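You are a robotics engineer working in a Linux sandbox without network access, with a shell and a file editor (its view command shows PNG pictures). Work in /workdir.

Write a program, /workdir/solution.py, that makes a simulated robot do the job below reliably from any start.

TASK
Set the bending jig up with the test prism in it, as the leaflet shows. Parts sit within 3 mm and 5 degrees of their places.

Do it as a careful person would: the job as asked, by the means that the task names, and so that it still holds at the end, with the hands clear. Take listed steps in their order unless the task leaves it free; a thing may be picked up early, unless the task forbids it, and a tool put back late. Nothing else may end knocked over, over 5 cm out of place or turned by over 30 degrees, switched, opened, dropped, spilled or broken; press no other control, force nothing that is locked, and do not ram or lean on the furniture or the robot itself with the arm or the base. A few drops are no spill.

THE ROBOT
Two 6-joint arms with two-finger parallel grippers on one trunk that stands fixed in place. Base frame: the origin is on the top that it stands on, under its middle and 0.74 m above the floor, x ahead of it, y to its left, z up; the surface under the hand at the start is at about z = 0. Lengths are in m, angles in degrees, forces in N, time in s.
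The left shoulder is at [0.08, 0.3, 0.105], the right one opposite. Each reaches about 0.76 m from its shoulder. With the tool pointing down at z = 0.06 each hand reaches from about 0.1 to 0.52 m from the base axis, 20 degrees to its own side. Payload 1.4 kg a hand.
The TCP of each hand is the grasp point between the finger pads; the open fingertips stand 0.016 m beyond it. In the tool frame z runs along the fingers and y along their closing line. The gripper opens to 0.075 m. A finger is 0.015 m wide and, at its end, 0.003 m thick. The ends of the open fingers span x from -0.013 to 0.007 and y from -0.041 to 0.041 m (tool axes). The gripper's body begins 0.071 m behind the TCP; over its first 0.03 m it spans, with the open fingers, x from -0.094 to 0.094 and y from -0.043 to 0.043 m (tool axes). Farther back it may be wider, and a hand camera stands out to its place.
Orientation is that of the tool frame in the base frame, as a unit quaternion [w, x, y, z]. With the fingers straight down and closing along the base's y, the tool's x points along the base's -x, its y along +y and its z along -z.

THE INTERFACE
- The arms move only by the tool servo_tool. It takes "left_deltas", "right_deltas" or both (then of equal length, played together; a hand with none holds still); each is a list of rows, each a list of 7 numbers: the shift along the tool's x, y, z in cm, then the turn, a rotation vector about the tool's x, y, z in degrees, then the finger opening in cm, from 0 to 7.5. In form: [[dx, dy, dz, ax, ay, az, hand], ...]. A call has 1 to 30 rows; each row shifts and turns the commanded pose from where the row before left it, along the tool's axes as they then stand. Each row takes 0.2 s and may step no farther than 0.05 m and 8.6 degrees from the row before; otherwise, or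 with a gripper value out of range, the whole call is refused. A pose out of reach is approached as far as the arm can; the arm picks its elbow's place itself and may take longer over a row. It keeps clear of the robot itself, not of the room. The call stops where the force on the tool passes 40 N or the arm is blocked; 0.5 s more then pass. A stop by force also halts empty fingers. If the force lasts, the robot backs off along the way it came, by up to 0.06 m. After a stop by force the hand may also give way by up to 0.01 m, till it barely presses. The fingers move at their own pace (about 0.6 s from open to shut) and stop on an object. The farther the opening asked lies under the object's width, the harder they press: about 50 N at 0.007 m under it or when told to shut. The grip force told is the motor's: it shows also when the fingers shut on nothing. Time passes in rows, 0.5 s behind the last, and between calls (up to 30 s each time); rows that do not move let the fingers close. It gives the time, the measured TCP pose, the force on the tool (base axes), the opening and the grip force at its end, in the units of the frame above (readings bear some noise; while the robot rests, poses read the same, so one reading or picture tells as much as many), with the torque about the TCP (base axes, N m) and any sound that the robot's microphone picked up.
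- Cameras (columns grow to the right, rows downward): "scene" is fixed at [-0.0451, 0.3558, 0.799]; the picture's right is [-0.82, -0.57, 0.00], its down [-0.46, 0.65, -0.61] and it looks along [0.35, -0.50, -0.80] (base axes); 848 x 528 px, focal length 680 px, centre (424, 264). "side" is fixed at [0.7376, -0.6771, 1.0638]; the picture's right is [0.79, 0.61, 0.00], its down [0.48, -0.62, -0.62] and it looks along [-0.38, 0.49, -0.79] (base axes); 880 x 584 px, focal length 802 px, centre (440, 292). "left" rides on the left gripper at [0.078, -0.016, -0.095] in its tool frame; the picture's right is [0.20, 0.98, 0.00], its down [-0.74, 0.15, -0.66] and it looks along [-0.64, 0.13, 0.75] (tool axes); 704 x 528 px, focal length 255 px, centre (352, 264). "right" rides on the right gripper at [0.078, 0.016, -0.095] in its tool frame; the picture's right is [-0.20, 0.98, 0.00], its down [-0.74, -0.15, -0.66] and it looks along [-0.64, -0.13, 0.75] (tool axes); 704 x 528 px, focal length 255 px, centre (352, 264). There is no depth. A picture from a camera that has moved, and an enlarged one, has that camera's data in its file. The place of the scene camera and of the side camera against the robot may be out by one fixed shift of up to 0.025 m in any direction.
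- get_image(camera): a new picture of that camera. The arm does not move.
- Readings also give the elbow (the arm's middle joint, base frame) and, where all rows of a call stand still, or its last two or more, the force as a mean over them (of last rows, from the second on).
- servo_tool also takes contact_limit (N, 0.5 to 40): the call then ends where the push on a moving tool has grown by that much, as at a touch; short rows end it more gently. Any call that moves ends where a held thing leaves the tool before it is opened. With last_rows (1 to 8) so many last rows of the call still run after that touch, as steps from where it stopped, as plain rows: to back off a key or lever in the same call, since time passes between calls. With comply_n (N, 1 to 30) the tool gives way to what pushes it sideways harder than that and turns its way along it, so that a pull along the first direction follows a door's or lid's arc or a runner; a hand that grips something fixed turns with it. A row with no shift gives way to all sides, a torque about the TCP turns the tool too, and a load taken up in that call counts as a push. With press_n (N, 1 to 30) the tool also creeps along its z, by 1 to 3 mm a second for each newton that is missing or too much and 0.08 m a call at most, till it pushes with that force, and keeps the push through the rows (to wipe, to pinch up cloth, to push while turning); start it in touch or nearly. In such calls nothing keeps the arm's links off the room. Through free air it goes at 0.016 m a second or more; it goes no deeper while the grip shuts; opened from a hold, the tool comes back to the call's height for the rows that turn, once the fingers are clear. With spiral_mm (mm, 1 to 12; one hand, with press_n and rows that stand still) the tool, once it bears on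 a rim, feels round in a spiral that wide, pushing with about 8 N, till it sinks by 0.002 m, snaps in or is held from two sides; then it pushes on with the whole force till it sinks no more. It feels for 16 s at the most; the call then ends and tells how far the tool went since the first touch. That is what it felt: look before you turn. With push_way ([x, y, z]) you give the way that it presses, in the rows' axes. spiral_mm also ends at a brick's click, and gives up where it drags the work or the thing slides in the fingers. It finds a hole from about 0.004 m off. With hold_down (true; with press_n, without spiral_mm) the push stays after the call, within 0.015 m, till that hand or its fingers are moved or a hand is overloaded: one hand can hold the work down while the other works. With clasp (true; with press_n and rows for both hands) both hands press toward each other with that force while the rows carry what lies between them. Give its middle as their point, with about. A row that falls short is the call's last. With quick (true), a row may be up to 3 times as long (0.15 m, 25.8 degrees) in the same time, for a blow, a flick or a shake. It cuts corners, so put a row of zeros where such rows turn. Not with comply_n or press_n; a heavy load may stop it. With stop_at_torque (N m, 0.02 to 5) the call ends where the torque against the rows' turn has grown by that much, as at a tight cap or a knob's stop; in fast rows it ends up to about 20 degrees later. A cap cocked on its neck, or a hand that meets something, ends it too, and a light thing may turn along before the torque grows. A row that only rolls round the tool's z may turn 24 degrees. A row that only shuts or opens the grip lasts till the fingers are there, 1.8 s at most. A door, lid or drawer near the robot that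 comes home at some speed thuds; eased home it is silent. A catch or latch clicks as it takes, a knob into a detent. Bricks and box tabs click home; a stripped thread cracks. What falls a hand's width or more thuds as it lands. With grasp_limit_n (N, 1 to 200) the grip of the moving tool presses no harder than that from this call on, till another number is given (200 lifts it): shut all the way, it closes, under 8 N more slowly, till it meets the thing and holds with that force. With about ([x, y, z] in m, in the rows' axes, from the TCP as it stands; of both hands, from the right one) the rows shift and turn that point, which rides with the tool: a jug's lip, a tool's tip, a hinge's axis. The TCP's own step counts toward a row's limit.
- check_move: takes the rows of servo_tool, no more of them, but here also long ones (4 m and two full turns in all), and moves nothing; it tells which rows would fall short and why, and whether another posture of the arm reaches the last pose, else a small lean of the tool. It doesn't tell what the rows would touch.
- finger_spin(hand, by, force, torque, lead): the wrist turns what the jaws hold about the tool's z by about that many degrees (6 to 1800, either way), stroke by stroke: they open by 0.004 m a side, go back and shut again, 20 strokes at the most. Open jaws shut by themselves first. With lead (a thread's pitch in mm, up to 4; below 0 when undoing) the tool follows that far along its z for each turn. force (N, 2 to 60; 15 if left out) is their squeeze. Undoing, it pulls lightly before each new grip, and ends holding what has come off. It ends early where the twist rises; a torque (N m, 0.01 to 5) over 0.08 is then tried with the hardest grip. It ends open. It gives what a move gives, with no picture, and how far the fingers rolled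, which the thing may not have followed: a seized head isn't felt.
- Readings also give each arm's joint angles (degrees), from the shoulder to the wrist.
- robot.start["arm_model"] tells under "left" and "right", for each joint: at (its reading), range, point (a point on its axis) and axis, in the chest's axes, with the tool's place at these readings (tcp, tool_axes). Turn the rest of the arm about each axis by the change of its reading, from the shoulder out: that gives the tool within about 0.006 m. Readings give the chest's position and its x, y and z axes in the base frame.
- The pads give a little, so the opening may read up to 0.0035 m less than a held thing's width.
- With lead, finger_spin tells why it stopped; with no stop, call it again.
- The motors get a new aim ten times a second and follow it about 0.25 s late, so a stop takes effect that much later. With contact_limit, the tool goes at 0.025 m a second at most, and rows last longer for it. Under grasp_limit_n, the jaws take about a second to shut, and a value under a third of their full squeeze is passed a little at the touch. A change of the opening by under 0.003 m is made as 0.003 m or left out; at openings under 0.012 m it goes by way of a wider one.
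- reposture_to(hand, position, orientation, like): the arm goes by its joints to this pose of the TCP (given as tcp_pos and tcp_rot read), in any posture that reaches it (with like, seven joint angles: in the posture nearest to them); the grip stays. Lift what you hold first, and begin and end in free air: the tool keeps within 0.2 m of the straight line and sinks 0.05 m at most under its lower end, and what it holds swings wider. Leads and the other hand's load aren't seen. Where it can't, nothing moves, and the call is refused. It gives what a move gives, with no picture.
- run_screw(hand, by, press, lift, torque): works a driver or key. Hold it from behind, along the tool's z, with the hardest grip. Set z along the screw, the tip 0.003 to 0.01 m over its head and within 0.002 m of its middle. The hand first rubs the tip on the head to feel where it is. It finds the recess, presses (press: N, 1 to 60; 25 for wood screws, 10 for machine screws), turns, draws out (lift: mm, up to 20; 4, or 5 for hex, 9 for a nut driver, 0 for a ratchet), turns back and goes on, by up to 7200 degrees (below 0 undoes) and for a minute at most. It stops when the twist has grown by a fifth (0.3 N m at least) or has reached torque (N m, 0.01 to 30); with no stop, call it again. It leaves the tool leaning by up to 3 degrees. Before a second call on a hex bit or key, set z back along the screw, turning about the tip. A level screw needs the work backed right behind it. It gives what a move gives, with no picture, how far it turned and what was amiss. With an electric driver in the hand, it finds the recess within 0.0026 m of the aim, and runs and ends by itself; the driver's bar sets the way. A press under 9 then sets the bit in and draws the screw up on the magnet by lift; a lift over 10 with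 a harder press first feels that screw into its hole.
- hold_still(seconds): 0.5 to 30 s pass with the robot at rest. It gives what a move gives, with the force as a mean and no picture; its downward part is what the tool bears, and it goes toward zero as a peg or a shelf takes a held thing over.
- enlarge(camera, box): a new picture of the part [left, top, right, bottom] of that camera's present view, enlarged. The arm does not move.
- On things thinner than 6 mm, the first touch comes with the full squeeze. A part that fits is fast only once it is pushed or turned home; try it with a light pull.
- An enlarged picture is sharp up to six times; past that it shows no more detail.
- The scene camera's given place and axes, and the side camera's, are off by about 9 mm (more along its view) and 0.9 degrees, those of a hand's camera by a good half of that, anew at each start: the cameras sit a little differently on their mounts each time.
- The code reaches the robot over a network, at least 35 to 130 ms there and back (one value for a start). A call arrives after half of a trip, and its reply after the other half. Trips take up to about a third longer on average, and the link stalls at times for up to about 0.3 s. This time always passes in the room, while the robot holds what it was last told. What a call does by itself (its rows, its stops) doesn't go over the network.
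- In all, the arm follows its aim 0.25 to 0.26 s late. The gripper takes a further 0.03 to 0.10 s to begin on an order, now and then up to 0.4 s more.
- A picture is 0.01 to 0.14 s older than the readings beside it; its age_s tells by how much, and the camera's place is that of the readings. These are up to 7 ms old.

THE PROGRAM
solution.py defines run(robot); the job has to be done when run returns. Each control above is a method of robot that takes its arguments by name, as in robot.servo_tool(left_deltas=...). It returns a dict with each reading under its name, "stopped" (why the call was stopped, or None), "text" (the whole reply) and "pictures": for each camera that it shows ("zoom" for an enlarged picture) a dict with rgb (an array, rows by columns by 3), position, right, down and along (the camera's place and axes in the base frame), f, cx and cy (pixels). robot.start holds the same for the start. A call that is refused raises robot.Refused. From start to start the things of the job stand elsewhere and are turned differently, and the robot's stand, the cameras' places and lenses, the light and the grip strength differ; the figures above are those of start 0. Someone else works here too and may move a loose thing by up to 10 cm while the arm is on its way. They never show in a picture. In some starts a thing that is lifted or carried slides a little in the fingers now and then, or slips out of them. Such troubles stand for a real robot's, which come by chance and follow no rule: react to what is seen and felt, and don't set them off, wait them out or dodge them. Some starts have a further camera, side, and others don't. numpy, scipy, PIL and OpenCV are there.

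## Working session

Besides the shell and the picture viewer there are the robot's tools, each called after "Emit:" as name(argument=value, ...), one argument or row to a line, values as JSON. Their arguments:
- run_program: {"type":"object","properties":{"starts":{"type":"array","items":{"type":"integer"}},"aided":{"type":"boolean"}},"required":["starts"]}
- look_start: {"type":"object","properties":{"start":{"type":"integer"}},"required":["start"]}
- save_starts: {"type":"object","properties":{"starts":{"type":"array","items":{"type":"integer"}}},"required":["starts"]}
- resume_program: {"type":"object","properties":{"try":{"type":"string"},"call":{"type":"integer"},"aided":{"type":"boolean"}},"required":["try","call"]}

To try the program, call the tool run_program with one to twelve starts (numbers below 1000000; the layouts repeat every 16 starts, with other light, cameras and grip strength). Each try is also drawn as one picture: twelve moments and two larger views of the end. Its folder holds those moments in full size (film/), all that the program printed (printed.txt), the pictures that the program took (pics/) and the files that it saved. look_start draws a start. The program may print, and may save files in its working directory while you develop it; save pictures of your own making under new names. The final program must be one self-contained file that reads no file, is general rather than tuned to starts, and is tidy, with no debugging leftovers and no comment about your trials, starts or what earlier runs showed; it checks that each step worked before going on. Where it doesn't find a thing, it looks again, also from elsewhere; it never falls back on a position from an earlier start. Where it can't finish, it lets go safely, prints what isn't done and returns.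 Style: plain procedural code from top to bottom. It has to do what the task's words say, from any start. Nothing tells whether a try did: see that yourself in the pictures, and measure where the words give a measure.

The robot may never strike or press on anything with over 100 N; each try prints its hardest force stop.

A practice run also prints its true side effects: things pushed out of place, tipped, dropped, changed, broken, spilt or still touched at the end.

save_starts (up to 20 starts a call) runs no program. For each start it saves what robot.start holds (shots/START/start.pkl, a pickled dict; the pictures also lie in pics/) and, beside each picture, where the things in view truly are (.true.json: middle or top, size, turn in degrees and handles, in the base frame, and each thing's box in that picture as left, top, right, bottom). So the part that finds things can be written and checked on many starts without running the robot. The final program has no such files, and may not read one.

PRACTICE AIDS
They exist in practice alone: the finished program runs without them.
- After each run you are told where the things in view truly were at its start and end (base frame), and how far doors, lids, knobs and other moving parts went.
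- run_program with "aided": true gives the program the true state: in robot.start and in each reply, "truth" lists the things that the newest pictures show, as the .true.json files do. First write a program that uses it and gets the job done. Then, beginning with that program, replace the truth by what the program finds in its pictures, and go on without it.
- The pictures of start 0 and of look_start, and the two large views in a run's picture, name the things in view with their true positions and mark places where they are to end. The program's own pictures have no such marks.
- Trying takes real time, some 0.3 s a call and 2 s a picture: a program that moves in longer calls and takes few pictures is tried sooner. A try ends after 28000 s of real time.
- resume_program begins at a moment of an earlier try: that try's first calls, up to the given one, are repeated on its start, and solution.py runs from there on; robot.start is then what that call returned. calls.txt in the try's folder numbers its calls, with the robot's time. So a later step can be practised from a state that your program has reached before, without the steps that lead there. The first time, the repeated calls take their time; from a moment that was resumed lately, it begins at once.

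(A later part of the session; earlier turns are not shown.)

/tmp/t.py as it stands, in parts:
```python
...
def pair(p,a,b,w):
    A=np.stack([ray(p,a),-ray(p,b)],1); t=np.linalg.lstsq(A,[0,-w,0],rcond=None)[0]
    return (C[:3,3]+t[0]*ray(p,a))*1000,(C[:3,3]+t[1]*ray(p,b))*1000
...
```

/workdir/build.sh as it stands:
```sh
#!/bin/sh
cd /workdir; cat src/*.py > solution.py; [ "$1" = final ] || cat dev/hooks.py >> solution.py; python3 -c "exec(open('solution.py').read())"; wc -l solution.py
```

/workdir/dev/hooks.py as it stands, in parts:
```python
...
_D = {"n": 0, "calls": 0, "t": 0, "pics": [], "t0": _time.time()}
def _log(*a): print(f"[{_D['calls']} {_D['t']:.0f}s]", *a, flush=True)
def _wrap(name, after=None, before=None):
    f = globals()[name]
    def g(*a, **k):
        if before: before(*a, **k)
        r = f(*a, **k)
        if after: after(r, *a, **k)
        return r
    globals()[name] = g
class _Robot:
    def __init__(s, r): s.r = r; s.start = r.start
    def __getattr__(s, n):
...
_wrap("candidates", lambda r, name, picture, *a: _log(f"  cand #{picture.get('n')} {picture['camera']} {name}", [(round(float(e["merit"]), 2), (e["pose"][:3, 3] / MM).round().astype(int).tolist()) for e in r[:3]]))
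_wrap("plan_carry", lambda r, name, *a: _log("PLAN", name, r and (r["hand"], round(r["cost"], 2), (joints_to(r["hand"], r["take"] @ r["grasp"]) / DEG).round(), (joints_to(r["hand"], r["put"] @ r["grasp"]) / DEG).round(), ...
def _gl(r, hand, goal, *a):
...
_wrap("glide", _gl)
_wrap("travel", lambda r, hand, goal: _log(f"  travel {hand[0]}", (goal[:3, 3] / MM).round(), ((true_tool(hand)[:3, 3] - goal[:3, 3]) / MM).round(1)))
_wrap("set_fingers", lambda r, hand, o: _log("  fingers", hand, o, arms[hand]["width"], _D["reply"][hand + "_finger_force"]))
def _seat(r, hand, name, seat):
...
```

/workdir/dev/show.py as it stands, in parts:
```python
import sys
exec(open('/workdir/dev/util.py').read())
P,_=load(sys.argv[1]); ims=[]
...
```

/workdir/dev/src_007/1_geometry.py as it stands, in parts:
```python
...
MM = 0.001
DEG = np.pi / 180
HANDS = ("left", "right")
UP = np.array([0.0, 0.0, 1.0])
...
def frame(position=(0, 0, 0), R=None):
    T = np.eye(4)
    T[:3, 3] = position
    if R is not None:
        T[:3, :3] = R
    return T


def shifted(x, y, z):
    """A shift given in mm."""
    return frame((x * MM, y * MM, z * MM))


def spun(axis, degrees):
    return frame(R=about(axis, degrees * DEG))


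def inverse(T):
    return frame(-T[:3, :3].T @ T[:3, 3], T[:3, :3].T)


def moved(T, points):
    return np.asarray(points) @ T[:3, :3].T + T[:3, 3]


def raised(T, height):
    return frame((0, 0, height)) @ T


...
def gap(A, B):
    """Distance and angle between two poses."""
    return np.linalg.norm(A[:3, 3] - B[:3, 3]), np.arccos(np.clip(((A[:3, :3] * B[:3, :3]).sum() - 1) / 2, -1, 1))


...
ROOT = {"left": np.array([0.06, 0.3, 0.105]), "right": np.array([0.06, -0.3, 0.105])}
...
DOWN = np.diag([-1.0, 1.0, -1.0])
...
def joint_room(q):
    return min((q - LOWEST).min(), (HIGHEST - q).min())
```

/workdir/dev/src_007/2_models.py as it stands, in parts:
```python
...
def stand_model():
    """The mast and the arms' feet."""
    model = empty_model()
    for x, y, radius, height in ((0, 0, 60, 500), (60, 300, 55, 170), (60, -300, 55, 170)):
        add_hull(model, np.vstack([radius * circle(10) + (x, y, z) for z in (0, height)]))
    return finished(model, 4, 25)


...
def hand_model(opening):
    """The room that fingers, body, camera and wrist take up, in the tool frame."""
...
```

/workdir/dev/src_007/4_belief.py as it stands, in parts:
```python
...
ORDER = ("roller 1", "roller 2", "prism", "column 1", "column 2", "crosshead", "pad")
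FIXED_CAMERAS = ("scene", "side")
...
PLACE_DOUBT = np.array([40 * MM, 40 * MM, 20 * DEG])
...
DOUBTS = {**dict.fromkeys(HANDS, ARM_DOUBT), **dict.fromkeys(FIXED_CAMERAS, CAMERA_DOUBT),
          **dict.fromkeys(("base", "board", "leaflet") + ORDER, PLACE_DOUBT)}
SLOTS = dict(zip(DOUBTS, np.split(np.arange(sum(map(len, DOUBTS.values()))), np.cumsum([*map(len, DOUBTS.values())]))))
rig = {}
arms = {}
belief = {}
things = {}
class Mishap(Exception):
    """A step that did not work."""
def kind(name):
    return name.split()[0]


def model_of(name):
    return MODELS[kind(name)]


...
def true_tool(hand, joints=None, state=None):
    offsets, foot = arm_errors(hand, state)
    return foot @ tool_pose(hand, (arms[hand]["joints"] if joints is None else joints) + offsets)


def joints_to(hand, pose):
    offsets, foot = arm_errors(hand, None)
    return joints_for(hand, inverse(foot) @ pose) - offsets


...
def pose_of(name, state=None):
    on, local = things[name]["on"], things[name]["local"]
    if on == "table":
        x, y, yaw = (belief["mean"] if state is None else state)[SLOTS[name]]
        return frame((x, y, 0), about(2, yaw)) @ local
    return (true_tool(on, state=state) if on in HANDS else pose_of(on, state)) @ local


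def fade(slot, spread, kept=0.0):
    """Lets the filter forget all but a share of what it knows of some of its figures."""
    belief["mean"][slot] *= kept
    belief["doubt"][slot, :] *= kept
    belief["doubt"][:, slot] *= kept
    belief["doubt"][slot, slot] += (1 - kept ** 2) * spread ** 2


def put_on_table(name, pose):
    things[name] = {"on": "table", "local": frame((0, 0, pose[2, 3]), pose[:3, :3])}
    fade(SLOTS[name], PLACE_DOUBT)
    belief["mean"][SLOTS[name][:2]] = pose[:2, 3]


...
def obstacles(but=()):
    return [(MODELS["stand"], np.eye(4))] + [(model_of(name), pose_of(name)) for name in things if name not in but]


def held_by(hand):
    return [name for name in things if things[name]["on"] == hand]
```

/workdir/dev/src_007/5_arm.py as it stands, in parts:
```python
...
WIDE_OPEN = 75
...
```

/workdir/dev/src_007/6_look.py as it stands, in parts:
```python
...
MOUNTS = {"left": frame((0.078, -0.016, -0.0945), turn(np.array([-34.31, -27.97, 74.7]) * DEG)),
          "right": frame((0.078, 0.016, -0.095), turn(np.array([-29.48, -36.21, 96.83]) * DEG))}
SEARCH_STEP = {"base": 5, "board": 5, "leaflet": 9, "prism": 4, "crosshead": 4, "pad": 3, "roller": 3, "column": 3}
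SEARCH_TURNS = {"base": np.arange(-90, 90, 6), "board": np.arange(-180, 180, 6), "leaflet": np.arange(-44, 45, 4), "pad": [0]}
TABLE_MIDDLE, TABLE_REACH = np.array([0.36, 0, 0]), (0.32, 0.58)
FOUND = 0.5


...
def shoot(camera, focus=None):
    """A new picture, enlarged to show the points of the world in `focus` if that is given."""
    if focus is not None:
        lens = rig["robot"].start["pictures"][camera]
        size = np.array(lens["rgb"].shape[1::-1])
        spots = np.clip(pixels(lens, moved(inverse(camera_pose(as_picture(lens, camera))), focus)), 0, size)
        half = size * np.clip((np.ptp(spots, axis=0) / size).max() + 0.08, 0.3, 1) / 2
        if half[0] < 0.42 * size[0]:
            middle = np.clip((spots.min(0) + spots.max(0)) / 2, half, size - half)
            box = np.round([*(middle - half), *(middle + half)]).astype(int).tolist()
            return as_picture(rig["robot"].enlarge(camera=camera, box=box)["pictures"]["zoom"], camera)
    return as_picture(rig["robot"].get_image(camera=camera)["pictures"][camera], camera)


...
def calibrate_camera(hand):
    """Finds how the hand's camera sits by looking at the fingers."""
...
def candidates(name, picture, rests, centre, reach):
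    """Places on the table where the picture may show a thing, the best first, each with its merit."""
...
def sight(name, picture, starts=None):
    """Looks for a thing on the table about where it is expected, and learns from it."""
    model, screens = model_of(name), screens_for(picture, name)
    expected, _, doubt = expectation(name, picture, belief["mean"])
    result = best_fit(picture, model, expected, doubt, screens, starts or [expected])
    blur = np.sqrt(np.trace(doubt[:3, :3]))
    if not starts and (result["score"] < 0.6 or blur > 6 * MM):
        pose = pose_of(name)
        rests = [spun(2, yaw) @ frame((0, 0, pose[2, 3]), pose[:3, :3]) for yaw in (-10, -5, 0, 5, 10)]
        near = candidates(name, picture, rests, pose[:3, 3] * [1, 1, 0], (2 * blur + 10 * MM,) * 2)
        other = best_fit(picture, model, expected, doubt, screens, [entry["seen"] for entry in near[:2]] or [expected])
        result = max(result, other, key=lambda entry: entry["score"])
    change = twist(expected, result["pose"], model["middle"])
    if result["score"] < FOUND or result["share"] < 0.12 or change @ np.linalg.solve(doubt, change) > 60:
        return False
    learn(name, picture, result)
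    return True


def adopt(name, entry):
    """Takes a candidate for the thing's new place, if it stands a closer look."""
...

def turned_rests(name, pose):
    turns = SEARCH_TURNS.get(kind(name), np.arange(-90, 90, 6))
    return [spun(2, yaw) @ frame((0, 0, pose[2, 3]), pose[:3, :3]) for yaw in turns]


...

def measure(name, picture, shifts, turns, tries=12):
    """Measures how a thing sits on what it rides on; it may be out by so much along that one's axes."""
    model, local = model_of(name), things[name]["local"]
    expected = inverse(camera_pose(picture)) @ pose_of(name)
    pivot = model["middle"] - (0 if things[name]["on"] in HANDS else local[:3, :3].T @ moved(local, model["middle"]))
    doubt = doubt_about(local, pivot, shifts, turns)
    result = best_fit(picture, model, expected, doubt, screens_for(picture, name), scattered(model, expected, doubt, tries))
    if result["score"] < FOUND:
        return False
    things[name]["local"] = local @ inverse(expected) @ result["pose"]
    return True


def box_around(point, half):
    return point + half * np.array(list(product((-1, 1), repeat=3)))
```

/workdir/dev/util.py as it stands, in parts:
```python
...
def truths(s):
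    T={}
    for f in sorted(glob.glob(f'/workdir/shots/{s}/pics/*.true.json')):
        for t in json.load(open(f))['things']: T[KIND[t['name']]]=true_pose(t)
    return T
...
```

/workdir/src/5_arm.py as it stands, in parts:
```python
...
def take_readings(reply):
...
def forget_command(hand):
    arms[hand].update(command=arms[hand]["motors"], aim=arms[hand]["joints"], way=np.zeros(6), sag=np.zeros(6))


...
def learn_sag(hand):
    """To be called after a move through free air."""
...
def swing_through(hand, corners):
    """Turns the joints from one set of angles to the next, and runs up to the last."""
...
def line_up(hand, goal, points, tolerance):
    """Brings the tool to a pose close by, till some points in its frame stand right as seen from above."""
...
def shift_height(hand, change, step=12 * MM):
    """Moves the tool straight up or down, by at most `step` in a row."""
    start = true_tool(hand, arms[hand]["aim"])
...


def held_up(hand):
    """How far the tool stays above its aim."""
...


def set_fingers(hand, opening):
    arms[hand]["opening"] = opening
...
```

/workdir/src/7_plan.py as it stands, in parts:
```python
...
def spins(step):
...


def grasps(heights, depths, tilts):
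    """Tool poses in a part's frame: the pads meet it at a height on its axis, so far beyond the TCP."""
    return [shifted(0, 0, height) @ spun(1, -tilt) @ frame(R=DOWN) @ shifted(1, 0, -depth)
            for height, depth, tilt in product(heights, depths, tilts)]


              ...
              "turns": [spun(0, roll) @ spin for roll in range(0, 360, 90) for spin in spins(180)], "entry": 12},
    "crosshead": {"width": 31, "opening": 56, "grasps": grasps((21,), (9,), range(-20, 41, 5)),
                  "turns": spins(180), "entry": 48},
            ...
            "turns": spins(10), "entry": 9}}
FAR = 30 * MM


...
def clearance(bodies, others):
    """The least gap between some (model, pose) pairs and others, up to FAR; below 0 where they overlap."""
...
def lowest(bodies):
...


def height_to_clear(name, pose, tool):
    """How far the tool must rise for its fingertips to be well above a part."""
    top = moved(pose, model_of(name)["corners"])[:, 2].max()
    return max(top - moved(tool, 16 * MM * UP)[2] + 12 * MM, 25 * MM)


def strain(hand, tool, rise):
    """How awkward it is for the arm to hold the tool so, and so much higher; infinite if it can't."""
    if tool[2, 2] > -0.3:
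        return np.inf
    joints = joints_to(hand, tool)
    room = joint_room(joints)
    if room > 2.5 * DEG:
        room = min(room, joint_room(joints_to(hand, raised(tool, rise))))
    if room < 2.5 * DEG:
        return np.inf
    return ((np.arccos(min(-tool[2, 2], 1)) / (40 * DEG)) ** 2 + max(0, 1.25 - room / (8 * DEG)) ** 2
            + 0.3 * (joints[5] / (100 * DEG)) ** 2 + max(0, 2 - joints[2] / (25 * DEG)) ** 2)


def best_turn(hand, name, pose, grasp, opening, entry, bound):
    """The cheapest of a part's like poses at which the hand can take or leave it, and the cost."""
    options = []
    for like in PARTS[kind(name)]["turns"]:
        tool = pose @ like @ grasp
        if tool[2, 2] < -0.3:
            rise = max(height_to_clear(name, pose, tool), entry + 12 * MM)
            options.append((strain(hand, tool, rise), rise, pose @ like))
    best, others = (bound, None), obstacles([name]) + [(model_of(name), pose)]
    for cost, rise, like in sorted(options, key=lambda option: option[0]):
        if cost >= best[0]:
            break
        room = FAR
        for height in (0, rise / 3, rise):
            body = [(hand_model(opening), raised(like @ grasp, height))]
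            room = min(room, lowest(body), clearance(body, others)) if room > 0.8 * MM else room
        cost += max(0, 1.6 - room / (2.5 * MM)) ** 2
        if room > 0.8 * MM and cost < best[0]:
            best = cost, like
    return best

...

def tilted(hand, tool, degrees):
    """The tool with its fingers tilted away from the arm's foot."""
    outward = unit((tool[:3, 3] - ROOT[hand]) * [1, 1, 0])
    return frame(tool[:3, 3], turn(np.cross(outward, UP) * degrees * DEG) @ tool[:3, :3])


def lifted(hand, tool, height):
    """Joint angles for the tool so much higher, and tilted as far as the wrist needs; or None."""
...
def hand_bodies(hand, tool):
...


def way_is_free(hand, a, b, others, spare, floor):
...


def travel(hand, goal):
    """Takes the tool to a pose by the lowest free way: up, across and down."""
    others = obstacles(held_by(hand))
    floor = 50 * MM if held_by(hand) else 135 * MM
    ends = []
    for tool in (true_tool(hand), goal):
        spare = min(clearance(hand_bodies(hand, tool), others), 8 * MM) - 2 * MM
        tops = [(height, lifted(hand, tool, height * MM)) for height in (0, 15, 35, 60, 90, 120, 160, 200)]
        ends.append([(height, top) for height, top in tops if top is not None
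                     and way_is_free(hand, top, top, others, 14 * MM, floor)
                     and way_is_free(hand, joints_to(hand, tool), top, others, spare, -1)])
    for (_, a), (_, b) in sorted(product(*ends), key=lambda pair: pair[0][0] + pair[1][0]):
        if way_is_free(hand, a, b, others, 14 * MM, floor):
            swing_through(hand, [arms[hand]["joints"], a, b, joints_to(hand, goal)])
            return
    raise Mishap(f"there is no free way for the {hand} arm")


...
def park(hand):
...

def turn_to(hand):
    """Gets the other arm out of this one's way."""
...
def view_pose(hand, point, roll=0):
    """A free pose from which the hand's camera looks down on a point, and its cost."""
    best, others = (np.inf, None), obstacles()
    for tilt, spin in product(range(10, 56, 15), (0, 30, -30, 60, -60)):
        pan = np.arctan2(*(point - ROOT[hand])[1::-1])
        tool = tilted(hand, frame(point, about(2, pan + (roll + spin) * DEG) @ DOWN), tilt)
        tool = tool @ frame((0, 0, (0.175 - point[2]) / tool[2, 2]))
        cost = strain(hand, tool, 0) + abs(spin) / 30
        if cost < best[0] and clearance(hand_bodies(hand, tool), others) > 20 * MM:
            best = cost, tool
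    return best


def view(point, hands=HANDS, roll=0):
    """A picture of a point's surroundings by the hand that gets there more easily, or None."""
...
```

```bash
cd /workdir && python3 - <<'E'
s=open('src/7_plan.py').read()
a=s.index('def grasps('); b=s.index('FAR = 30')
s=s[:a]+'''def grasps(heights, depths, tilts, offsets=(0,)):
    """Tool poses in a part's frame, with their costs; the pads meet the part so far beyond the TCP."""
    return [(shifted(offset, 0, height) @ spun(1, -tilt) @ frame(R=DOWN) @ shifted(1, 0, -depth), abs(offset) / 25)
            for offset, height, depth, tilt in product(offsets, heights, depths, tilts)]


ROD_TURNS = [flip @ spin for flip in (np.eye(4), spun(0, 180)) for spin in spins(10)]
# For each kind of part: its width and the opening to take it (mm), how far above its seat it comes
# free (mm), its main axis, its grasps, and the turns that leave it as it is.
PARTS = {
    "roller": {"width": 10, "opening": 24, "entry": 18, "axis": 2,
               "grasps": grasps((0, 5), (10.5, 12.5), range(70, 141, 10)), "turns": ROD_TURNS},
    "column": {"width": 14, "opening": 40, "entry": 22, "axis": 2,
               "grasps": grasps((24, 36), (9, 12), range(0, 71, 10)), "turns": ROD_TURNS},
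    "prism": {"width": 40, "opening": 64, "entry": 12, "axis": 0, "grasps": grasps((-2,), (9,), range(-30, 41, 5)),
              "turns": [spun(0, roll) @ spin for roll in range(0, 360, 90) for spin in spins(180)]},
    "crosshead": {"width": 31, "opening": 56, "entry": 48, "axis": 0,
                  "grasps": grasps((21,), (9,), range(-30, 46, 5), (0, 24)), "turns": spins(180)},
    "pad": {"width": 34, "opening": 58, "entry": 9, "axis": 2,
            "grasps": grasps((15,), (9,), range(-50, 71, 10)), "turns": spins(10)}}
SPOTS = [frame((x, y, 0)) for x, y in product(np.arange(0.17, 0.54, 0.045), np.arange(-0.36, 0.37, 0.045))]
'''+s[b:]
a=s.index('def height_to_clear'); b=s.index('def tilted(')
s=s[:a]+'''def height_to_clear(name, pose, tool):
    """How far the tool must rise for its fingertips to be well above a part."""
    top = moved(pose, model_of(name)["corners"])[:, 2].max()
    return max(top - moved(tool, 16 * MM * UP)[2] + 12 * MM, 25 * MM)


def height_to_free(name):
    """How far a part must rise to be well out of its seat or holder."""
    return max(PARTS[kind(name)]["entry"] + 12, 32) * MM


def strain(hand, tool, rise, least_room=3 * DEG):
    """How awkward it is for the arm to hold the tool so, and so much higher; infinite if it can't."""
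    joints = joints_to(hand, tool)
    room = joint_room(joints)
    if room > least_room:
        room = min(room, joint_room(joints_to(hand, raised(tool, rise))))
    if room < least_room:
        return np.inf
    return ((np.arccos(min(-tool[2, 2], 1)) / (40 * DEG)) ** 2 + max(0, 1.25 - room / (8 * DEG)) ** 2
            + 0.3 * (joints[5] / (100 * DEG)) ** 2 + max(0, 2 - joints[2] / (25 * DEG)) ** 2)


def best_turn(hand, name, pose, opening, grasp, bound):
    """The cheapest of a part's like poses at which the hand can take or leave it, and the cost."""
    least_room, least_gap = (1.5 * DEG, -MM) if name in held_by(hand) else (3 * DEG, 0.8 * MM)
    options = []
    for like in PARTS[kind(name)]["turns"]:
        tool = pose @ like @ grasp
        if tool[2, 2] < -0.3:
            rise = max(height_to_clear(name, pose, tool), height_to_free(name))
            options.append((strain(hand, tool, rise, least_room), rise, pose @ like))
    best, others = (bound, None), obstacles([name]) + [(model_of(name), pose)]
    for cost, rise, like in sorted(options, key=lambda option: option[0]):
        if cost >= best[0]:
            break
        room = FAR
        for height in (0, rise / 3, rise):
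            body = [(hand_model(opening), raised(like @ grasp, height))]
            room = min(room, lowest(body), clearance(body, others)) if room > least_gap else room
        cost += max(0, 1.6 - room / (2.5 * MM)) ** 2
        if room > least_gap and cost < best[0]:
            best = cost, like
    return best


def all_holds(name):
    return [(hand, grasp, cost) for hand in HANDS for grasp, cost in PARTS[kind(name)]["grasps"]]


def best_hold(name, holds, take=None, put=None):
    """The cheapest of some (hand, grasp, cost) to take a part at one pose and put it at another, or None."""
    part, best = PARTS[kind(name)], {"cost": 14.0}
    for hand, grasp, cost in holds:
        plan = {"hand": hand, "grasp": grasp, "cost": cost}
        for step, pose, opening in (("put", put, part["width"] + 12), ("take", take, part["opening"])):
            if pose is not None:
                more, plan[step] = best_turn(hand, name, pose, opening, grasp, best["cost"] - plan["cost"])
                if plan[step] is None:
                    break
                plan["cost"] += more
        else:
            best = plan
    return best if "hand" in best else None


def plan_lay_aside(name, hold, goal):
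    """Where on the table to leave a held part, if possible so that a hand can take it on to its goal."""
    onward = [other for other in all_holds(name) if best_hold(name, [other], put=goal)]
    others, near = obstacles([name]), (pose_of(name)[:3, 3] + goal[:3, 3]) / 2
    options = []
    for spot in sorted(SPOTS, key=lambda spot: np.linalg.norm(spot[:3, 3] - near)):
        for pose in turned(spot, RESTS[kind(name)][0], range(0, 180, 30)):
            plan = clearance([(model_of(name), pose)], others) > 25 * MM and best_hold(name, [hold], put=pose)
            if plan:
                second = best_hold(name, onward, pose, goal)
                options.append((plan["cost"] + (second["cost"] if second else 100), plan["put"]))
        if any(cost < 2 + len(options) / 15 for cost, _ in options):
            break
    if not options:
        raise Mishap(f"there is no free spot for the {name}")
    return min(options, key=lambda option: option[0])[1]


'''+s[b:]
s=s.replace('''    for (_, a), (_, b) in sorted(product(*ends), key=lambda pair: pair[0][0] + pair[1][0]):
        if way_is_free(hand, a, b, others, 14 * MM, floor):
            swing_through(hand, [arms[hand]["joints"], a, b, joints_to(hand, goal)])
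            return
''','''    for (_, a), (height, b) in sorted(product(*ends), key=lambda pair: pair[0][0] + pair[1][0]):
        if way_is_free(hand, a, b, others, 14 * MM, floor):
            swing_through(hand, [a, b, joints_to(hand, goal)] if height else [a, b])
            return
''')
open('src/7_plan.py','w').write(s)

s=open('src/6_look.py').read()
s=s.replace('''SEARCH_TURNS = {"base": np.arange(-90, 90, 6), "board": np.arange(-180, 180, 6), "leaflet": np.arange(-44, 45, 4), "pad": [0]}
''','''# The ways in which each thing can rest on the table, the usual one first.
RESTS = {"leaflet": [spun(2, -90)], "base": [np.eye(4)], "board": [np.eye(4)], "prism": [shifted(0, 0, 20)],
         "roller": [shifted(0, 0, 5) @ spun(0, 90)], "column": [shifted(0, 0, 7) @ spun(0, 90)],
         "crosshead": [shifted(0, 0, z) @ spun(0, tilt) for z, tilt in ((0, 0), (15.5, 90), (39, 180))],
         "pad": [shifted(0, 0, z) @ spun(0, tilt) for z, tilt in ((0, 0), (5.5, 43), (17, 90), (22, 180))]}
''')
s=s.replace("0.08, 0.3, 1) / 2","0.08, 0.3 if camera in HANDS else 0.2, 1) / 2")
a=s.index('def turned_rests'); b=s.index('def measure(')
s=s[:a]+'''def turned(spot, rest, turns):
    return [spot @ spun(2, yaw) @ rest for yaw in turns]


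def turned_rests(name, count=1):
    """The first so many of a thing's rests, each turned in all the ways that look different."""
    rests = []
    for rest in RESTS[kind(name)][:count]:
        level = abs(rest[2, 2]) > 0.99
        turns = {"leaflet": range(-44, 45, 4), "board": range(0, 360, 6), "pad": [0] if level else range(0, 360, 20),
                 "crosshead": range(0, 180 if level else 360, 6)}.get(kind(name), range(0, 180, 6))
        rests += turned(np.eye(4), rest, turns)
    return rests


def seek(name, picture, rests, centre, reach):
    """Searches a part of the table for a thing, and checks the likely places in enlarged pictures."""
    model, checked = model_of(name), []
    for entry in candidates(name, picture, rests, centre * [1, 1, 0], reach)[:4]:
        place = moved(entry["pose"], model["middle"])
        if entry["merit"] < 0.33 or any(np.linalg.norm(place - other) < 15 * MM for other in checked):
            continue
        checked.append(place)
        if entry["merit"] < 0.68 or len(rests) > 60 or kind(name) == "pad":
            close = shoot(picture["camera"], box_around(place, model["radius"] + 15 * MM))
            entry = max([{"merit": 0}] + candidates(name, close, rests, entry["pose"][:3, 3] * [1, 1, 0], (0.025, 0.025)),
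                        key=lambda other: other["merit"])
        if entry["merit"] > FOUND and adopt(name, entry):
            return True
    return False


def sight_or_seek(name, picture):
    """Looks for the base or the board where it is expected, and else as far round as it may have been moved."""
    return sight(name, picture) or seek(name, shoot(picture["camera"]), turned_rests(name), pose_of(name)[:3, 3], NEARBY)


'''+s[b:]
s=s.replace("FOUND = 0.5\n","NEARBY = (0.14, 0.14)\nFOUND = 0.5\n")
s=s.replace('''    if not starts and (result["score"] < 0.6 or blur > 6 * MM):''','''    if not starts and result["share"] > 0 and (result["score"] < 0.6 or blur > 6 * MM):''') if False else s
open('src/6_look.py','w').write(s)
E
cat > src/8_job.py <<'E'
# ---------------------------------------------------------------- finding the things

ON_BOARD = {"roller 1": shifted(20, 0, 21) @ spun(0, 90), "roller 2": shifted(75, 0, 21) @ spun(0, 90),
            "column 1": shifted(-60, 35, 63), "column 2": shifted(-60, -35, 63)}
SEATS = {"roller": [shifted(x, 0, 35) @ spun(0, 90) for x in (50, -50)], "prism": [shifted(0, 0, 60)],
         "column": [shifted(0, y, 73) for y in (58, -58)],
         "crosshead": [shifted(0, 0, 80) @ spun(2, 90)], "pad": [shifted(0, 0, 110.5)]}
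VIEW_POINTS = [np.array([x, y, 0]) for x, y in product((0.24, 0.48), (-0.4, -0.13, 0.13, 0.4))]
last_places = {}


def fixed_cameras():
    return [camera for camera in FIXED_CAMERAS if camera in rig["robot"].start["pictures"]]


def lose(name):
    last_places[name] = pose_of(name)[:3, 3]
    del things[name]


def lookouts(near):
    """Pictures from one place after the other, each with the part of the table to search in it."""
    for hand in HANDS:
        if np.linalg.norm(true_tool(hand)[:2, 3] - near[:2]) < 0.1:
            yield shoot(hand), near, NEARBY
    yield view(near), near, NEARBY
    for hand in HANDS:
        park(hand)
    for camera in fixed_cameras():
        yield shoot(camera), TABLE_MIDDLE, TABLE_REACH
    for hand, roll in product(HANDS, (-50, 50)):
        yield view(near, [hand], roll), near, NEARBY
    for point in sorted(VIEW_POINTS, key=lambda point: np.linalg.norm(point - near)):
        yield view(point), point, (0.2, 0.2)


def find(name):
    """Finds a thing whose place is not known: in its holder or seat, or lying anywhere on the table."""
    near = last_places.get(name, TABLE_MIDDLE)
    homes = [("board", local) for local in ON_BOARD.values() if local is ON_BOARD.get(name)]
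    homes += [("base", seat) for seat in free_seats(name)]
    for picture, centre, reach in lookouts(near):
        if picture is None:
            continue
        for on, local in homes:
            things[name] = {"on": on, "local": local}
            if (picture["camera"] in HANDS and np.linalg.norm(pose_of(name)[:2, 3] - near[:2]) < 0.06
                    and sight(on, picture) and measure(name, picture, (2, 2, 2), (3, 3, 3), least=0.6)):
                return
            del things[name]
        if seek(name, picture, turned_rests(name, 4), centre, reach):
            return
    raise Mishap(f"the {name} can't be found")


def start_up(robot):
    """Lifts the hands off the table's things, parks them, and finds how their cameras sit."""
    rig["robot"] = robot
    spreads = np.concatenate(list(DOUBTS.values()))
    belief.update(mean=0 * spreads, doubt=np.diag(spreads ** 2))
    things.clear()
    arms.update({hand: {"opening": WIDE_OPEN, "mount": MOUNTS[hand]} for hand in HANDS})
    take_readings(robot.start)
    for hand in HANDS:
        forget_command(hand)
        swing_through(hand, [lifted(hand, true_tool(hand), rise * MM) for rise in (25, 70)])
        park(hand)
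        calibrate_camera(hand)


def survey():
    """Finds what the fixed cameras show, and ties both arms to them by looks at the base."""
    pictures = [shoot(camera) for camera in fixed_cameras()]
    for name in ("leaflet", "base", "board", "crosshead", "prism", "pad"):
        centre, reach = (np.array([0.68, 0, 0]), (0.2, 0.35)) if name == "leaflet" else (TABLE_MIDDLE, TABLE_REACH)
        if any(seek(name, picture, turned_rests(name), centre, reach) for picture in pictures) and name == "base":
            for picture in pictures:
                sight(name, picture)
    for name in ("base", "board"):
        if name not in things:
            find(name)
    things.update({name: {"on": "board", "local": local} for name, local in ON_BOARD.items()})
    for hand in HANDS:
        for roll in (-35, 35):
            picture = view(pose_of("base")[:3, 3], [hand], roll)
            if picture and not sight_or_seek("base", picture):
                find("base")


# ---------------------------------------------------------------- taking and setting down

def free_seats(name):
    """The seats for a part that no other part has taken, the farthest from the board's arm first."""
    taken = [thing["local"] for other, thing in things.items() if other != name and thing["on"] == "base"]
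    seats = [seat for seat in SEATS.get(kind(name), []) if all(gap(seat, local)[0] > 5 * MM for local in taken)]
    return sorted(seats, key=lambda seat: -np.linalg.norm((pose_of("base") @ seat)[:3, 3] - ROOT["right"]))


def is_seated(name):
    axis, local = PARTS[kind(name)]["axis"], things[name]["local"]
    return things[name]["on"] == "base" and any(
        gap(seat, local)[0] < 2.7 * MM and abs(seat[:3, axis] @ local[:3, axis]) > np.cos(4.5 * DEG)
        for seat in SEATS[kind(name)])


def look_at(hand, name):
    """Measures a part that lies before the hand."""
    on = things[name]["on"]
    corners = moved(pose_of(name), model_of(name)["corners"])
    picture = shoot(hand, np.vstack([corners, box_around(corners.mean(0), 40 * MM if on == "table" else 55 * MM)]))
    if on == "table":
        seen = sight(name, picture)
    else:
        if not sight(on, picture):
            picture = shoot(hand)
            if not sight_or_seek(on, picture):
                find(on)
                raise Mishap(f"the {on} was not where it had been")
        seen = measure(name, picture, (1.5, 1.5, 1), (2.5, 2.5, 2.5))
    if not seen:
        lose(name)
        raise Mishap(f"the {name} is not where it should be")


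def in_fingers(hand, name):
    return abs(arms[hand]["width"] - PARTS[kind(name)]["width"] + 1) < 4


def check_hold(hand, name):
    if not in_fingers(hand, name):
        raise Mishap(f"the {name} is not in the fingers")


def take(name, goal):
    """Grips a part, if possible so that the hand can bring it to its goal, and lifts it clear."""
    plan = best_hold(name, all_holds(name), pose_of(name), goal) or best_hold(name, all_holds(name), pose_of(name))
    if not plan:
        raise Mishap(f"no hand can take the {name}")
    hand, planned = plan["hand"], plan["take"] @ plan["grasp"]
    grasp = inverse(pose_of(name)) @ planned
    rise = height_to_clear(name, pose_of(name), planned)

    def tool_by_sight():
        look_at(hand, name)
        distance, angle = gap(pose_of(name) @ grasp, planned)
        if distance > 20 * MM or angle > 10 * DEG:
            raise Mishap(f"the {name} lies elsewhere than thought")
        return pose_of(name) @ grasp

    turn_to(hand)
    arms[hand]["opening"] = PARTS[kind(name)]["opening"]
    travel(hand, true_tool(hand, lifted(hand, planned, rise + 10 * MM)))
    tool = tool_by_sight()
    for tolerance in (1.6 * MM, 2 * MM, 2.5 * MM):
        line_up(hand, raised(tool, rise), FINGERTIPS, 1.2 * MM)
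        shift_height(hand, tool[2, 3] - true_tool(hand)[2, 3])
        tool = tool_by_sight()
        if 1.2 * MM < true_tool(hand)[2, 3] - tool[2, 3] < 5 * MM:
            shift_height(hand, tool[2, 3] - true_tool(hand)[2, 3] + 0.5 * MM)
        if np.abs(moved(inverse(tool) @ true_tool(hand), FINGERTIPS) - FINGERTIPS).max() < tolerance:
            break
        shift_height(hand, rise)
    else:
        raise Mishap(f"the fingers don't get to the {name}")
    set_fingers(hand, 0)
    things[name] = {"on": hand, "local": inverse(plan["grasp"])}
    check_hold(hand, name)
    shift_height(hand, height_to_free(name), 8 * MM)
    learn_sag(hand)
    check_hold(hand, name)


def look_at_seat(hand, name, seat):
    """Measures the base and the held part in one picture; gives the part's pose on the base."""
    check_hold(hand, name)
    corners = moved(pose_of(name), model_of(name)["corners"])
    around = box_around(moved(pose_of("base"), seat[:3, 3] * [1, 1, 0] + 40 * MM * UP), 45 * MM)
    picture = shoot(hand, np.vstack([corners, around]))
    if not sight("base", picture):
        if not sight_or_seek("base", shoot(hand)):
            find("base")
        raise Mishap("the base was not where it had been")
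    if not (measure(name, picture, (3, 0.4, 3), (0.6, 5, 0.6), 20)
            or measure(name, shoot(hand), (8, 0.4, 8), (0.6, 20, 0.6), 80)):
        raise Mishap(f"the {name} can't be made out in the fingers")
    return inverse(pose_of("base")) @ pose_of(name)


def lower(hand, name, level):
    """Lowers a held part till it rests, which it should at this height."""
    for _ in range(8):
        left = pose_of(name)[2, 3] - level
        if left < 0.3 * MM or held_up(hand) > 9 * MM:
            return
        shift_height(hand, -min(left + 2.5 * MM, 20 * MM), 5 * MM)


def let_go(hand, name):
    set_fingers(hand, PARTS[kind(name)]["width"] + 12)
    shift_height(hand, height_to_clear(name, pose_of(name), true_tool(hand)), 10 * MM)
    learn_sag(hand)
    look_at(hand, name)


def set_in(hand, name, seat):
    """Brings a held part over its seat, lines it up by sight, lowers it till it sits, and lets go."""
    planned, entry = things[name]["local"], PARTS[kind(name)]["entry"] * MM
    corners = model_of(name)["corners"]
    corners = corners[moved(seat, corners)[:, 2] < moved(seat, corners)[:, 2].min() + 12 * MM]

    def tool_at(height):
        return raised(pose_of("base") @ seat @ inverse(things[name]["local"]), height)

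    travel(hand, tool_at(height_to_free(name)))
    for look in range(6):
        miss = moved(look_at_seat(hand, name, seat), corners) - moved(seat, corners)
        distance, angle = gap(inverse(things[name]["local"]), inverse(planned))
        if distance > 6 * MM or angle > 6 * DEG:
            raise Mishap(f"the {name} has slid in the fingers")
        if look and np.linalg.norm(miss[:, :2], axis=1).max() < (1.1 + 0.1 * look) * MM:
            break
        line_up(hand, tool_at(entry + 5 * MM), moved(things[name]["local"], corners), 0.9 * MM)
    else:
        raise Mishap(f"the {name} can't be lined up with its seat")
    for _ in range(2):
        lower(hand, name, (pose_of("base") @ seat)[2, 3])
        if look_at_seat(hand, name, seat)[2, 3] - seat[2, 3] < 2 * MM:
            things[name] = {"on": "base", "local": seat}
            let_go(hand, name)
            return
    raise Mishap(f"the {name} does not go home")


def lay_aside(hand, name, goal):
    spot = plan_lay_aside(name, (hand, inverse(things[name]["local"]), 0), goal)
    travel(hand, raised(spot @ inverse(things[name]["local"]), height_to_free(name)))
    check_hold(hand, name)
    lower(hand, name, spot[2, 3] - 3 * MM)
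    put_on_table(name, spot)
    fade(SLOTS[name], np.array([3 * MM, 3 * MM, 2 * DEG]))
    belief["mean"][SLOTS[name][:2]] = spot[:2, 3]
    let_go(hand, name)


def get_clear(name):
    """After a mishap: notes a part that has left the fingers, and lifts the hands out of the work."""
    for hand in HANDS:
        if name in held_by(hand) and not in_fingers(hand, name):
            lose(name)
        if not held_by(hand) and arms[hand]["opening"] == 0:
            set_fingers(hand, PARTS[kind(name)]["opening"])
        others = obstacles(held_by(hand))
        for height in np.arange(0, 80, 10) * MM:
            bodies = hand_bodies(hand, raised(true_tool(hand, arms[hand]["aim"]), height))
            if clearance(bodies, others) > 10 * MM and lowest(bodies) > 25 * MM:
                break
        if height:
            shift_height(hand, height, 8 * MM)


# ---------------------------------------------------------------- the job

def fit_part(name):
    """Takes the step that the part's state calls for, again and again, till the part sits."""
    failures = 0
    for _ in range(24):
        try:
            goal = pose_of("base") @ free_seats(name)[0]
            if name not in things:
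                find(name)
            elif is_seated(name):
                return True
            elif things[name]["on"] in HANDS:
                hand = things[name]["on"]
                plan = best_hold(name, [(hand, inverse(things[name]["local"]), 0)], put=goal)
                if plan and failures % 4 < 3:
                    set_in(hand, name, inverse(pose_of("base")) @ plan["put"])
                else:
                    lay_aside(hand, name, goal)
            else:
                take(name, goal)
        except Mishap as mishap:
            print(f"Trying again, as {mishap}.")
            failures += 1
            if failures > 7:
                return False
            get_clear(name)
    return False


def run(robot):
    try:
        start_up(robot)
        survey()
        for name in ORDER:
            if not fit_part(name):
                raise Mishap(f"the {name} can't be fitted")
        for hand in HANDS:
            park(hand)
        print("The jig is set up.")
    except Mishap as mishap:
        print("Stopped:", mishap)
E
python3 - <<'E'
import re
s=open('/workdir/src/6_look.py').read()
s=s.replace("def measure(name, picture, shifts, turns, tries=12):","def measure(name, picture, shifts, turns, tries=12, least=FOUND):")
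s=s.replace('''    if result["score"] < FOUND:
        return False
    things[name]["local"]''','''    if result["score"] < least or result["share"] < 0.15:
        return False
    things[name]["local"]''')
open('/workdir/src/6_look.py','w').write(s)
s=open('/workdir/src/7_plan.py').read()
s=s.replace("FAR = 30 * MM\n","FINGERTIPS = MM * np.array([[0, -15, 12], [0, 15, 12]])\nFAR = 30 * MM\n")
open('/workdir/src/7_plan.py','w').write(s)
s=open('/workdir/src/4_belief.py').read()
s=s.replace('''def put_on_table(name, pose):
    things[name] = {"on": "table", "local": frame((0, 0, pose[2, 3]), pose[:3, :3])}
    fade(SLOTS[name], PLACE_DOUBT)''','''def put_on_table(name, pose, doubt=PLACE_DOUBT):
    things[name] = {"on": "table", "local": frame((0, 0, pose[2, 3]), pose[:3, :3])}
    fade(SLOTS[name], doubt)''')
open('/workdir/src/4_belief.py','w').write(s)
s=open('/workdir/src/8_job.py').read()
s=s.replace('''    put_on_table(name, spot)
    fade(SLOTS[name], np.array([3 * MM, 3 * MM, 2 * DEG]))
    belief["mean"][SLOTS[name][:2]] = spot[:2, 3]
''','''    put_on_table(name, spot, PLACE_DOUBT / 8)
''')
open('/workdir/src/8_job.py','w').write(s)
s=open('/workdir/dev/hooks.py').read()
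s=s.replace("def __init__(s, r): s.r = r; s.start = r.start","def __init__(s, r): s.r = r; s.start = r.start; s.Refused = r.Refused")
a=s.index('_wrap("plan_carry"'); b=s.index('_wrap("travel"')
s=s[:a]+'''def _bh(r, name, holds, take=None, put=None):
    import sys
    if sys._getframe(2).f_code.co_name in ("take", "fit_part"):
        _log("PLAN", name, r and (r["hand"], round(float(r["cost"]), 2), *[(joints_to(r["hand"], r[k] @ r["grasp"]) / DEG).round().astype(int).tolist() for k in ("take", "put") if k in r], (inverse(r["grasp"])[:3, 3] / MM).round().tolist()))
_wrap("best_hold", _bh)
_wrap("plan_lay_aside", lambda r, name, *a: _log("ASIDE", name, (r[:3, 3] / MM).round()))
def _gl(tag):
    def f(r, hand, *a):
        T = true_tool(hand); goal = true_tool(hand, arms[hand]["aim"]); rep = _D["reply"]
        _log(f"  {tag} {hand[0]} z={goal[2,3]/MM:.0f} err", ((T[:3, 3] - goal[:3, 3]) / MM).round(1), f"{gap(T, goal)[1]/DEG:.1f}", "F", np.round(rep[hand + "_contact_force"]), f"w={arms[hand]['width']:.1f}", "sag", (arms[hand]["sag"] / DEG).round(1))
    return f
_wrap("shift_height", _gl("shift"))
_wrap("swing_through", _gl("swing"))
_wrap("lose", lambda r, name: _log("LOST", name, (last_places[name] / MM).round()))
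def _found(r, name):
    T = pose_of(name); _log("FOUND", name, things[name]["on"], (T[:3, 3] / MM).round(), "z", T[:3, 2].round(2))
_wrap("find", _found)
def _la(r, hand, name):
    if things[name]["on"] == "base":
        L = things[name]["local"]; S = min(SEATS[kind(name)], key=lambda S: gap(S, L)[0]); k = PARTS[kind(name)]["axis"]
        _log("CHECK", name, ((L[:3, 3] - S[:3, 3]) / MM).round(1), f"{np.arccos(min(1, abs(L[:3, k] @ S[:3, k]))) / DEG:.1f}")
_wrap("look_at", _la)
'''+s[b:]
s=s.replace('''_wrap("travel", lambda r, hand, goal: _log(f"  travel {hand[0]}", (goal[:3, 3] / MM).round(), ((true_tool(hand)[:3, 3] - goal[:3, 3]) / MM).round(1)))
''','')
open('/workdir/dev/hooks.py','w').write(s)
E
cat > dev/plan.py <<'E'
exec(open('/workdir/dev/util.py').read())
import time,sys
for s in map(int,sys.argv[1:]):
    T=truths(s); spreads=np.concatenate(list(DOUBTS.values())); belief.update(mean=0*spreads,doubt=np.diag(spreads**2)); things.clear()
    arms.update({h:{'joints':np.zeros(6)} for h in HANDS})
    for k in('base','board','prism','crosshead','pad','leaflet'):
        if k in T: put_on_table(k,T[k])
    things.update({n:{'on':'board','local':l} for n,l in ON_BOARD.items()})
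    out=''; t=time.time()
    for name in ORDER:
        if name not in things: continue
        seat=free_seats(name)[0]; goal=pose_of('base')@seat
        r=best_hold(name,all_holds(name),pose_of(name),goal)
        tl=lambda k:np.arccos(-(r[k]@r['grasp'])[2,2])/DEG
        out+=f" {name[:2]} "
        if not r:
            r=best_hold(name,all_holds(name),pose_of(name))
            if r:
                arms[r['hand']]['joints']=joints_to(r['hand'],r['take']@r['grasp']); things[name]={'on':r['hand'],'local':inverse(r['grasp'])}
                spot=plan_lay_aside(name,(r['hand'],r['grasp'],0),goal); put_on_table(name,spot); out+=f"RELAY {r['hand'][0]} {(spot[:2,3]/MM).round()} "
                r=best_hold(name,all_holds(name),pose_of(name),goal)
        out+=(f"{r['hand'][0]} {r['cost']:.1f} {tl('take'):.0f}/{tl('put'):.0f} |" if r else 'NONE |')
        things[name]={'on':'base','local':seat}
    print(s,out,f'{time.time()-t:.0f}s',flush=True)
E
./build.sh; (python3 dev/plan.py 0 1 2 3 4 5 6 7 > /tmp/o1 &  python3 dev/plan.py 8 9 10 11 12 13 14 15 > /tmp/o2; wait; cat /tmp/o1 /tmp/o2)
```

```text
1619 solution.py
0  ro r 0.1 0/0 | ro r 0.0 0/0 | pr l 0.2 5/5 | co r 0.1 10/10 | co r 0.1 10/10 | cr RELAY l [350.  90.] r 0.4 15/15 | pa l 0.6 20/20 | 2s
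1  ro r 0.2 0/10 | ro r 0.1 0/0 | pr l 0.4 5/5 | co r 0.5 20/20 | co r 0.5 20/20 | cr l 1.4 15/15 | pa l 0.5 20/20 | 2s
2  ro r 0.1 10/10 | ro r 0.1 10/10 | pr l 0.1 5/5 | co r 0.7 20/20 | co r 0.3 10/10 | cr l 1.6 30/30 | pa l 0.5 20/20 | 2s
3  ro r 0.0 0/0 | ro r 0.0 0/0 | pr l 0.2 10/10 | co r 0.5 20/20 | co r 0.1 10/10 | cr RELAY l [395. 135.] r 1.8 35/35 | pa l 0.5 20/20 | 2s
4  ro r 2.9 30/41 | ro r 0.8 20/28 | pr l 0.8 15/15 | co l 2.7 40/40 | co r 2.0 40/40 | cr l 0.9 25/25 | pa l 0.9 20/20 | 2s
5  ro r 0.1 0/0 | ro r 0.1 0/0 | pr r 0.1 5/5 | co r 0.1 10/10 | co r 0.1 10/10 | cr l 0.5 20/20 | pa l 0.5 20/20 | 2s
6  ro r 0.3 10/14 | ro r 0.1 0/0 | pr l 0.6 20/20 | co r 0.6 20/20 | co r 0.5 20/20 | cr l 0.9 25/25 | pa l 0.5 20/20 | 2s
7  ro r 0.1 0/0 | ro r 0.2 0/10 | pr l 0.2 0/0 | co r 0.1 10/10 | co r 0.1 10/10 | cr l 0.4 10/10 | pa l 0.2 10/10 | 2s
8  ro r 1.3 30/31 | ro r 1.2 30/30 | pr RELAY l [260. 135.] l 0.2 10/10 | co l 2.0 40/40 | co r 1.1 30/30 | cr RELAY l [350. 270.] r 2.5 45/45 | pa l 0.5 20/20 | 2s
9  ro r 0.0 0/0 | ro r 0.1 10/0 | pr l 0.4 15/15 | co r 0.5 20/20 | co r 0.1 10/10 | cr l 1.5 30/30 | pa l 0.5 20/20 | 2s
10  ro r 0.2 0/10 | ro r 0.2 10/0 | pr r 0.3 15/15 | co r 0.5 20/20 | co r 0.2 10/10 | cr l 1.6 35/35 | pa l 1.1 30/30 | 2s
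11  ro r 0.2 10/10 | ro r 0.1 0/10 | pr l 0.2 0/0 | co r 1.1 30/30 | co r 0.4 10/10 | cr l 2.5 20/20 | pa l 0.1 10/10 | 2s
12  ro r 0.2 10/10 | ro r 0.1 10/10 | pr RELAY l [260. 180.] l 0.1 5/5 | co r 1.1 20/20 | co r 0.5 20/20 | cr l 0.6 15/15 | pa r 0.3 10/10 | 3s
13  ro r 0.0 0/0 | ro r 0.0 0/0 | pr l 0.0 0/0 | co r 0.5 20/20 | co r 0.1 10/10 | cr r 0.3 15/15 | pa l 0.1 10/10 | 2s
14  ro r 0.3 0/10 | ro r 0.2 0/0 | pr l 0.4 5/5 | co r 0.5 20/20 | co r 0.5 20/20 | cr l 1.9 35/35 | pa l 0.5 20/20 | 2s
15  ro r 0.2 10/10 | ro r 0.1 0/10 | pr l 0.1 0/0 | co r 0.5 20/20 | co r 0.1 10/10 | cr RELAY l [305. 270.] NONE | pa l 0.1 10/10 | 3s
```

```bash
cd /workdir && python3 - <<'E'
s=open('src/7_plan.py').read()
s=s.replace('''def best_turn(hand, name, pose, opening, grasp, bound):
    """The cheapest of a part's like poses at which the hand can take or leave it, and the cost."""
    least_room, least_gap = (1.5 * DEG, -MM) if name in held_by(hand) else (3 * DEG, 0.8 * MM)
''','''def best_turn(hand, name, pose, opening, grasp, bound, margins):
    """The cheapest of a part's like poses at which the hand can take or leave it, and the cost."""
    least_room, least_gap = margins
''')
s=s.replace("def best_hold(name, holds, take=None, put=None):","def best_hold(name, holds, take=None, put=None, margins=WIDE_MARGINS):")
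s=s.replace('grasp, best["cost"] - plan["cost"])','grasp, best["cost"] - plan["cost"], margins)')
s=s.replace("def strain(hand, tool, rise, least_room=3 * DEG):","def strain(hand, tool, rise, least_room):")
s=s.replace("strain(hand, tool, 0) +","strain(hand, tool, 0, WIDE_MARGINS[0]) +")
s=s.replace("FAR = 30 * MM\n","FAR = 30 * MM\n# The room to be left in the joints and round the hand, when a grasp is chosen and when it is a given.\nWIDE_MARGINS, NARROW_MARGINS = (3 * DEG, 0.8 * MM), (1.5 * DEG, -1 * MM)\n")
s=s.replace('''def plan_lay_aside(name, hold, goal):''','''def plan_put(hand, name, goal):
    """How the hand can put a part at its goal, as it holds it now, or None."""
    return best_hold(name, [(hand, inverse(things[name]["local"]), 0)], put=goal, margins=NARROW_MARGINS)


def plan_lay_aside(hand, name, goal):''')
s=s.replace("and best_hold(name, [hold], put=pose)","and plan_put(hand, name, pose)")
open('src/7_plan.py','w').write(s)
s=open('src/8_job.py').read()
s=s.replace('''plan_lay_aside(name, (hand, inverse(things[name]["local"]), 0), goal)''','plan_lay_aside(hand, name, goal)')
s=s.replace('''best_hold(name, [(hand, inverse(things[name]["local"]), 0)], put=goal)''','plan_put(hand, name, goal)')
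open('src/8_job.py','w').write(s)
s=open('src/2_models.py').read()
s=s.replace("((0, 0, 60, 500), (60, 300","((0, 0, 60, 110), (0, 0, 35, 500), (60, 300")
open('src/2_models.py','w').write(s)
s=open('dev/plan.py').read()
s=s.replace("plan_lay_aside(name,(r['hand'],r['grasp'],0),goal)","plan_lay_aside(r['hand'],name,goal)")
open('dev/plan.py','w').write(s)
s=open('dev/hooks.py').read()
s=s.replace("def _bh(r, name, holds, take=None, put=None):","def _bh(r, name, holds, take=None, put=None, margins=None):").replace('''sys._getframe(2).f_code.co_name in ("take", "fit_part")''','''sys._getframe(2).f_code.co_name == "take" or sys._getframe(3).f_code.co_name == "fit_part"''').replace('lambda r, name, *a: _log("ASIDE"','lambda r, hand, name, *a: _log("ASIDE"')
open('dev/hooks.py','w').write(s)
E
./build.sh; (python3 dev/plan.py 0 3 4 > /tmp/o1 &  python3 dev/plan.py 8 11 12 15 > /tmp/o2; wait; cat /tmp/o1 /tmp/o2)
```

```text
1626 solution.py
0  ro r 0.1 0/0 | ro r 0.0 0/0 | pr l 0.2 5/5 | co r 0.1 10/10 | co r 0.1 10/10 | cr r 2.6 45/45 | pa l 0.6 20/20 | 2s
3  ro r 0.0 0/0 | ro r 0.0 0/0 | pr l 0.2 10/10 | co r 0.5 20/20 | co r 0.1 10/10 | cr RELAY l [395. 135.] r 1.8 35/35 | pa l 0.5 20/20 | 2s
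4  ro r 2.9 30/41 | ro r 0.8 20/28 | pr l 0.8 15/15 | co l 2.7 40/40 | co r 2.0 40/40 | cr l 0.9 25/25 | pa l 0.9 20/20 | 2s
8  ro r 1.3 30/31 | ro r 1.2 30/30 | pr RELAY l [260. 135.] l 0.2 10/10 | co l 2.0 40/40 | co r 1.1 30/30 | cr RELAY l [350. 270.] r 2.5 45/45 | pa l 0.5 20/20 | 2s
11  ro r 0.2 10/10 | ro r 0.1 0/10 | pr l 0.2 0/0 | co r 1.1 30/30 | co r 0.4 10/10 | cr l 2.5 20/20 | pa l 0.1 10/10 | 2s
12  ro r 0.2 10/10 | ro r 0.1 10/10 | pr l 1.9 25/25 | co r 1.1 20/20 | co r 0.5 20/20 | cr l 0.6 15/15 | pa r 0.3 10/10 | 2s
15  ro r 0.2 10/10 | ro r 0.1 0/10 | pr l 0.1 0/0 | co r 0.5 20/20 | co r 0.1 10/10 | cr RELAY l [170. -45.] r 0.6 20/20 | pa l 0.1 10/10 | 5s
```

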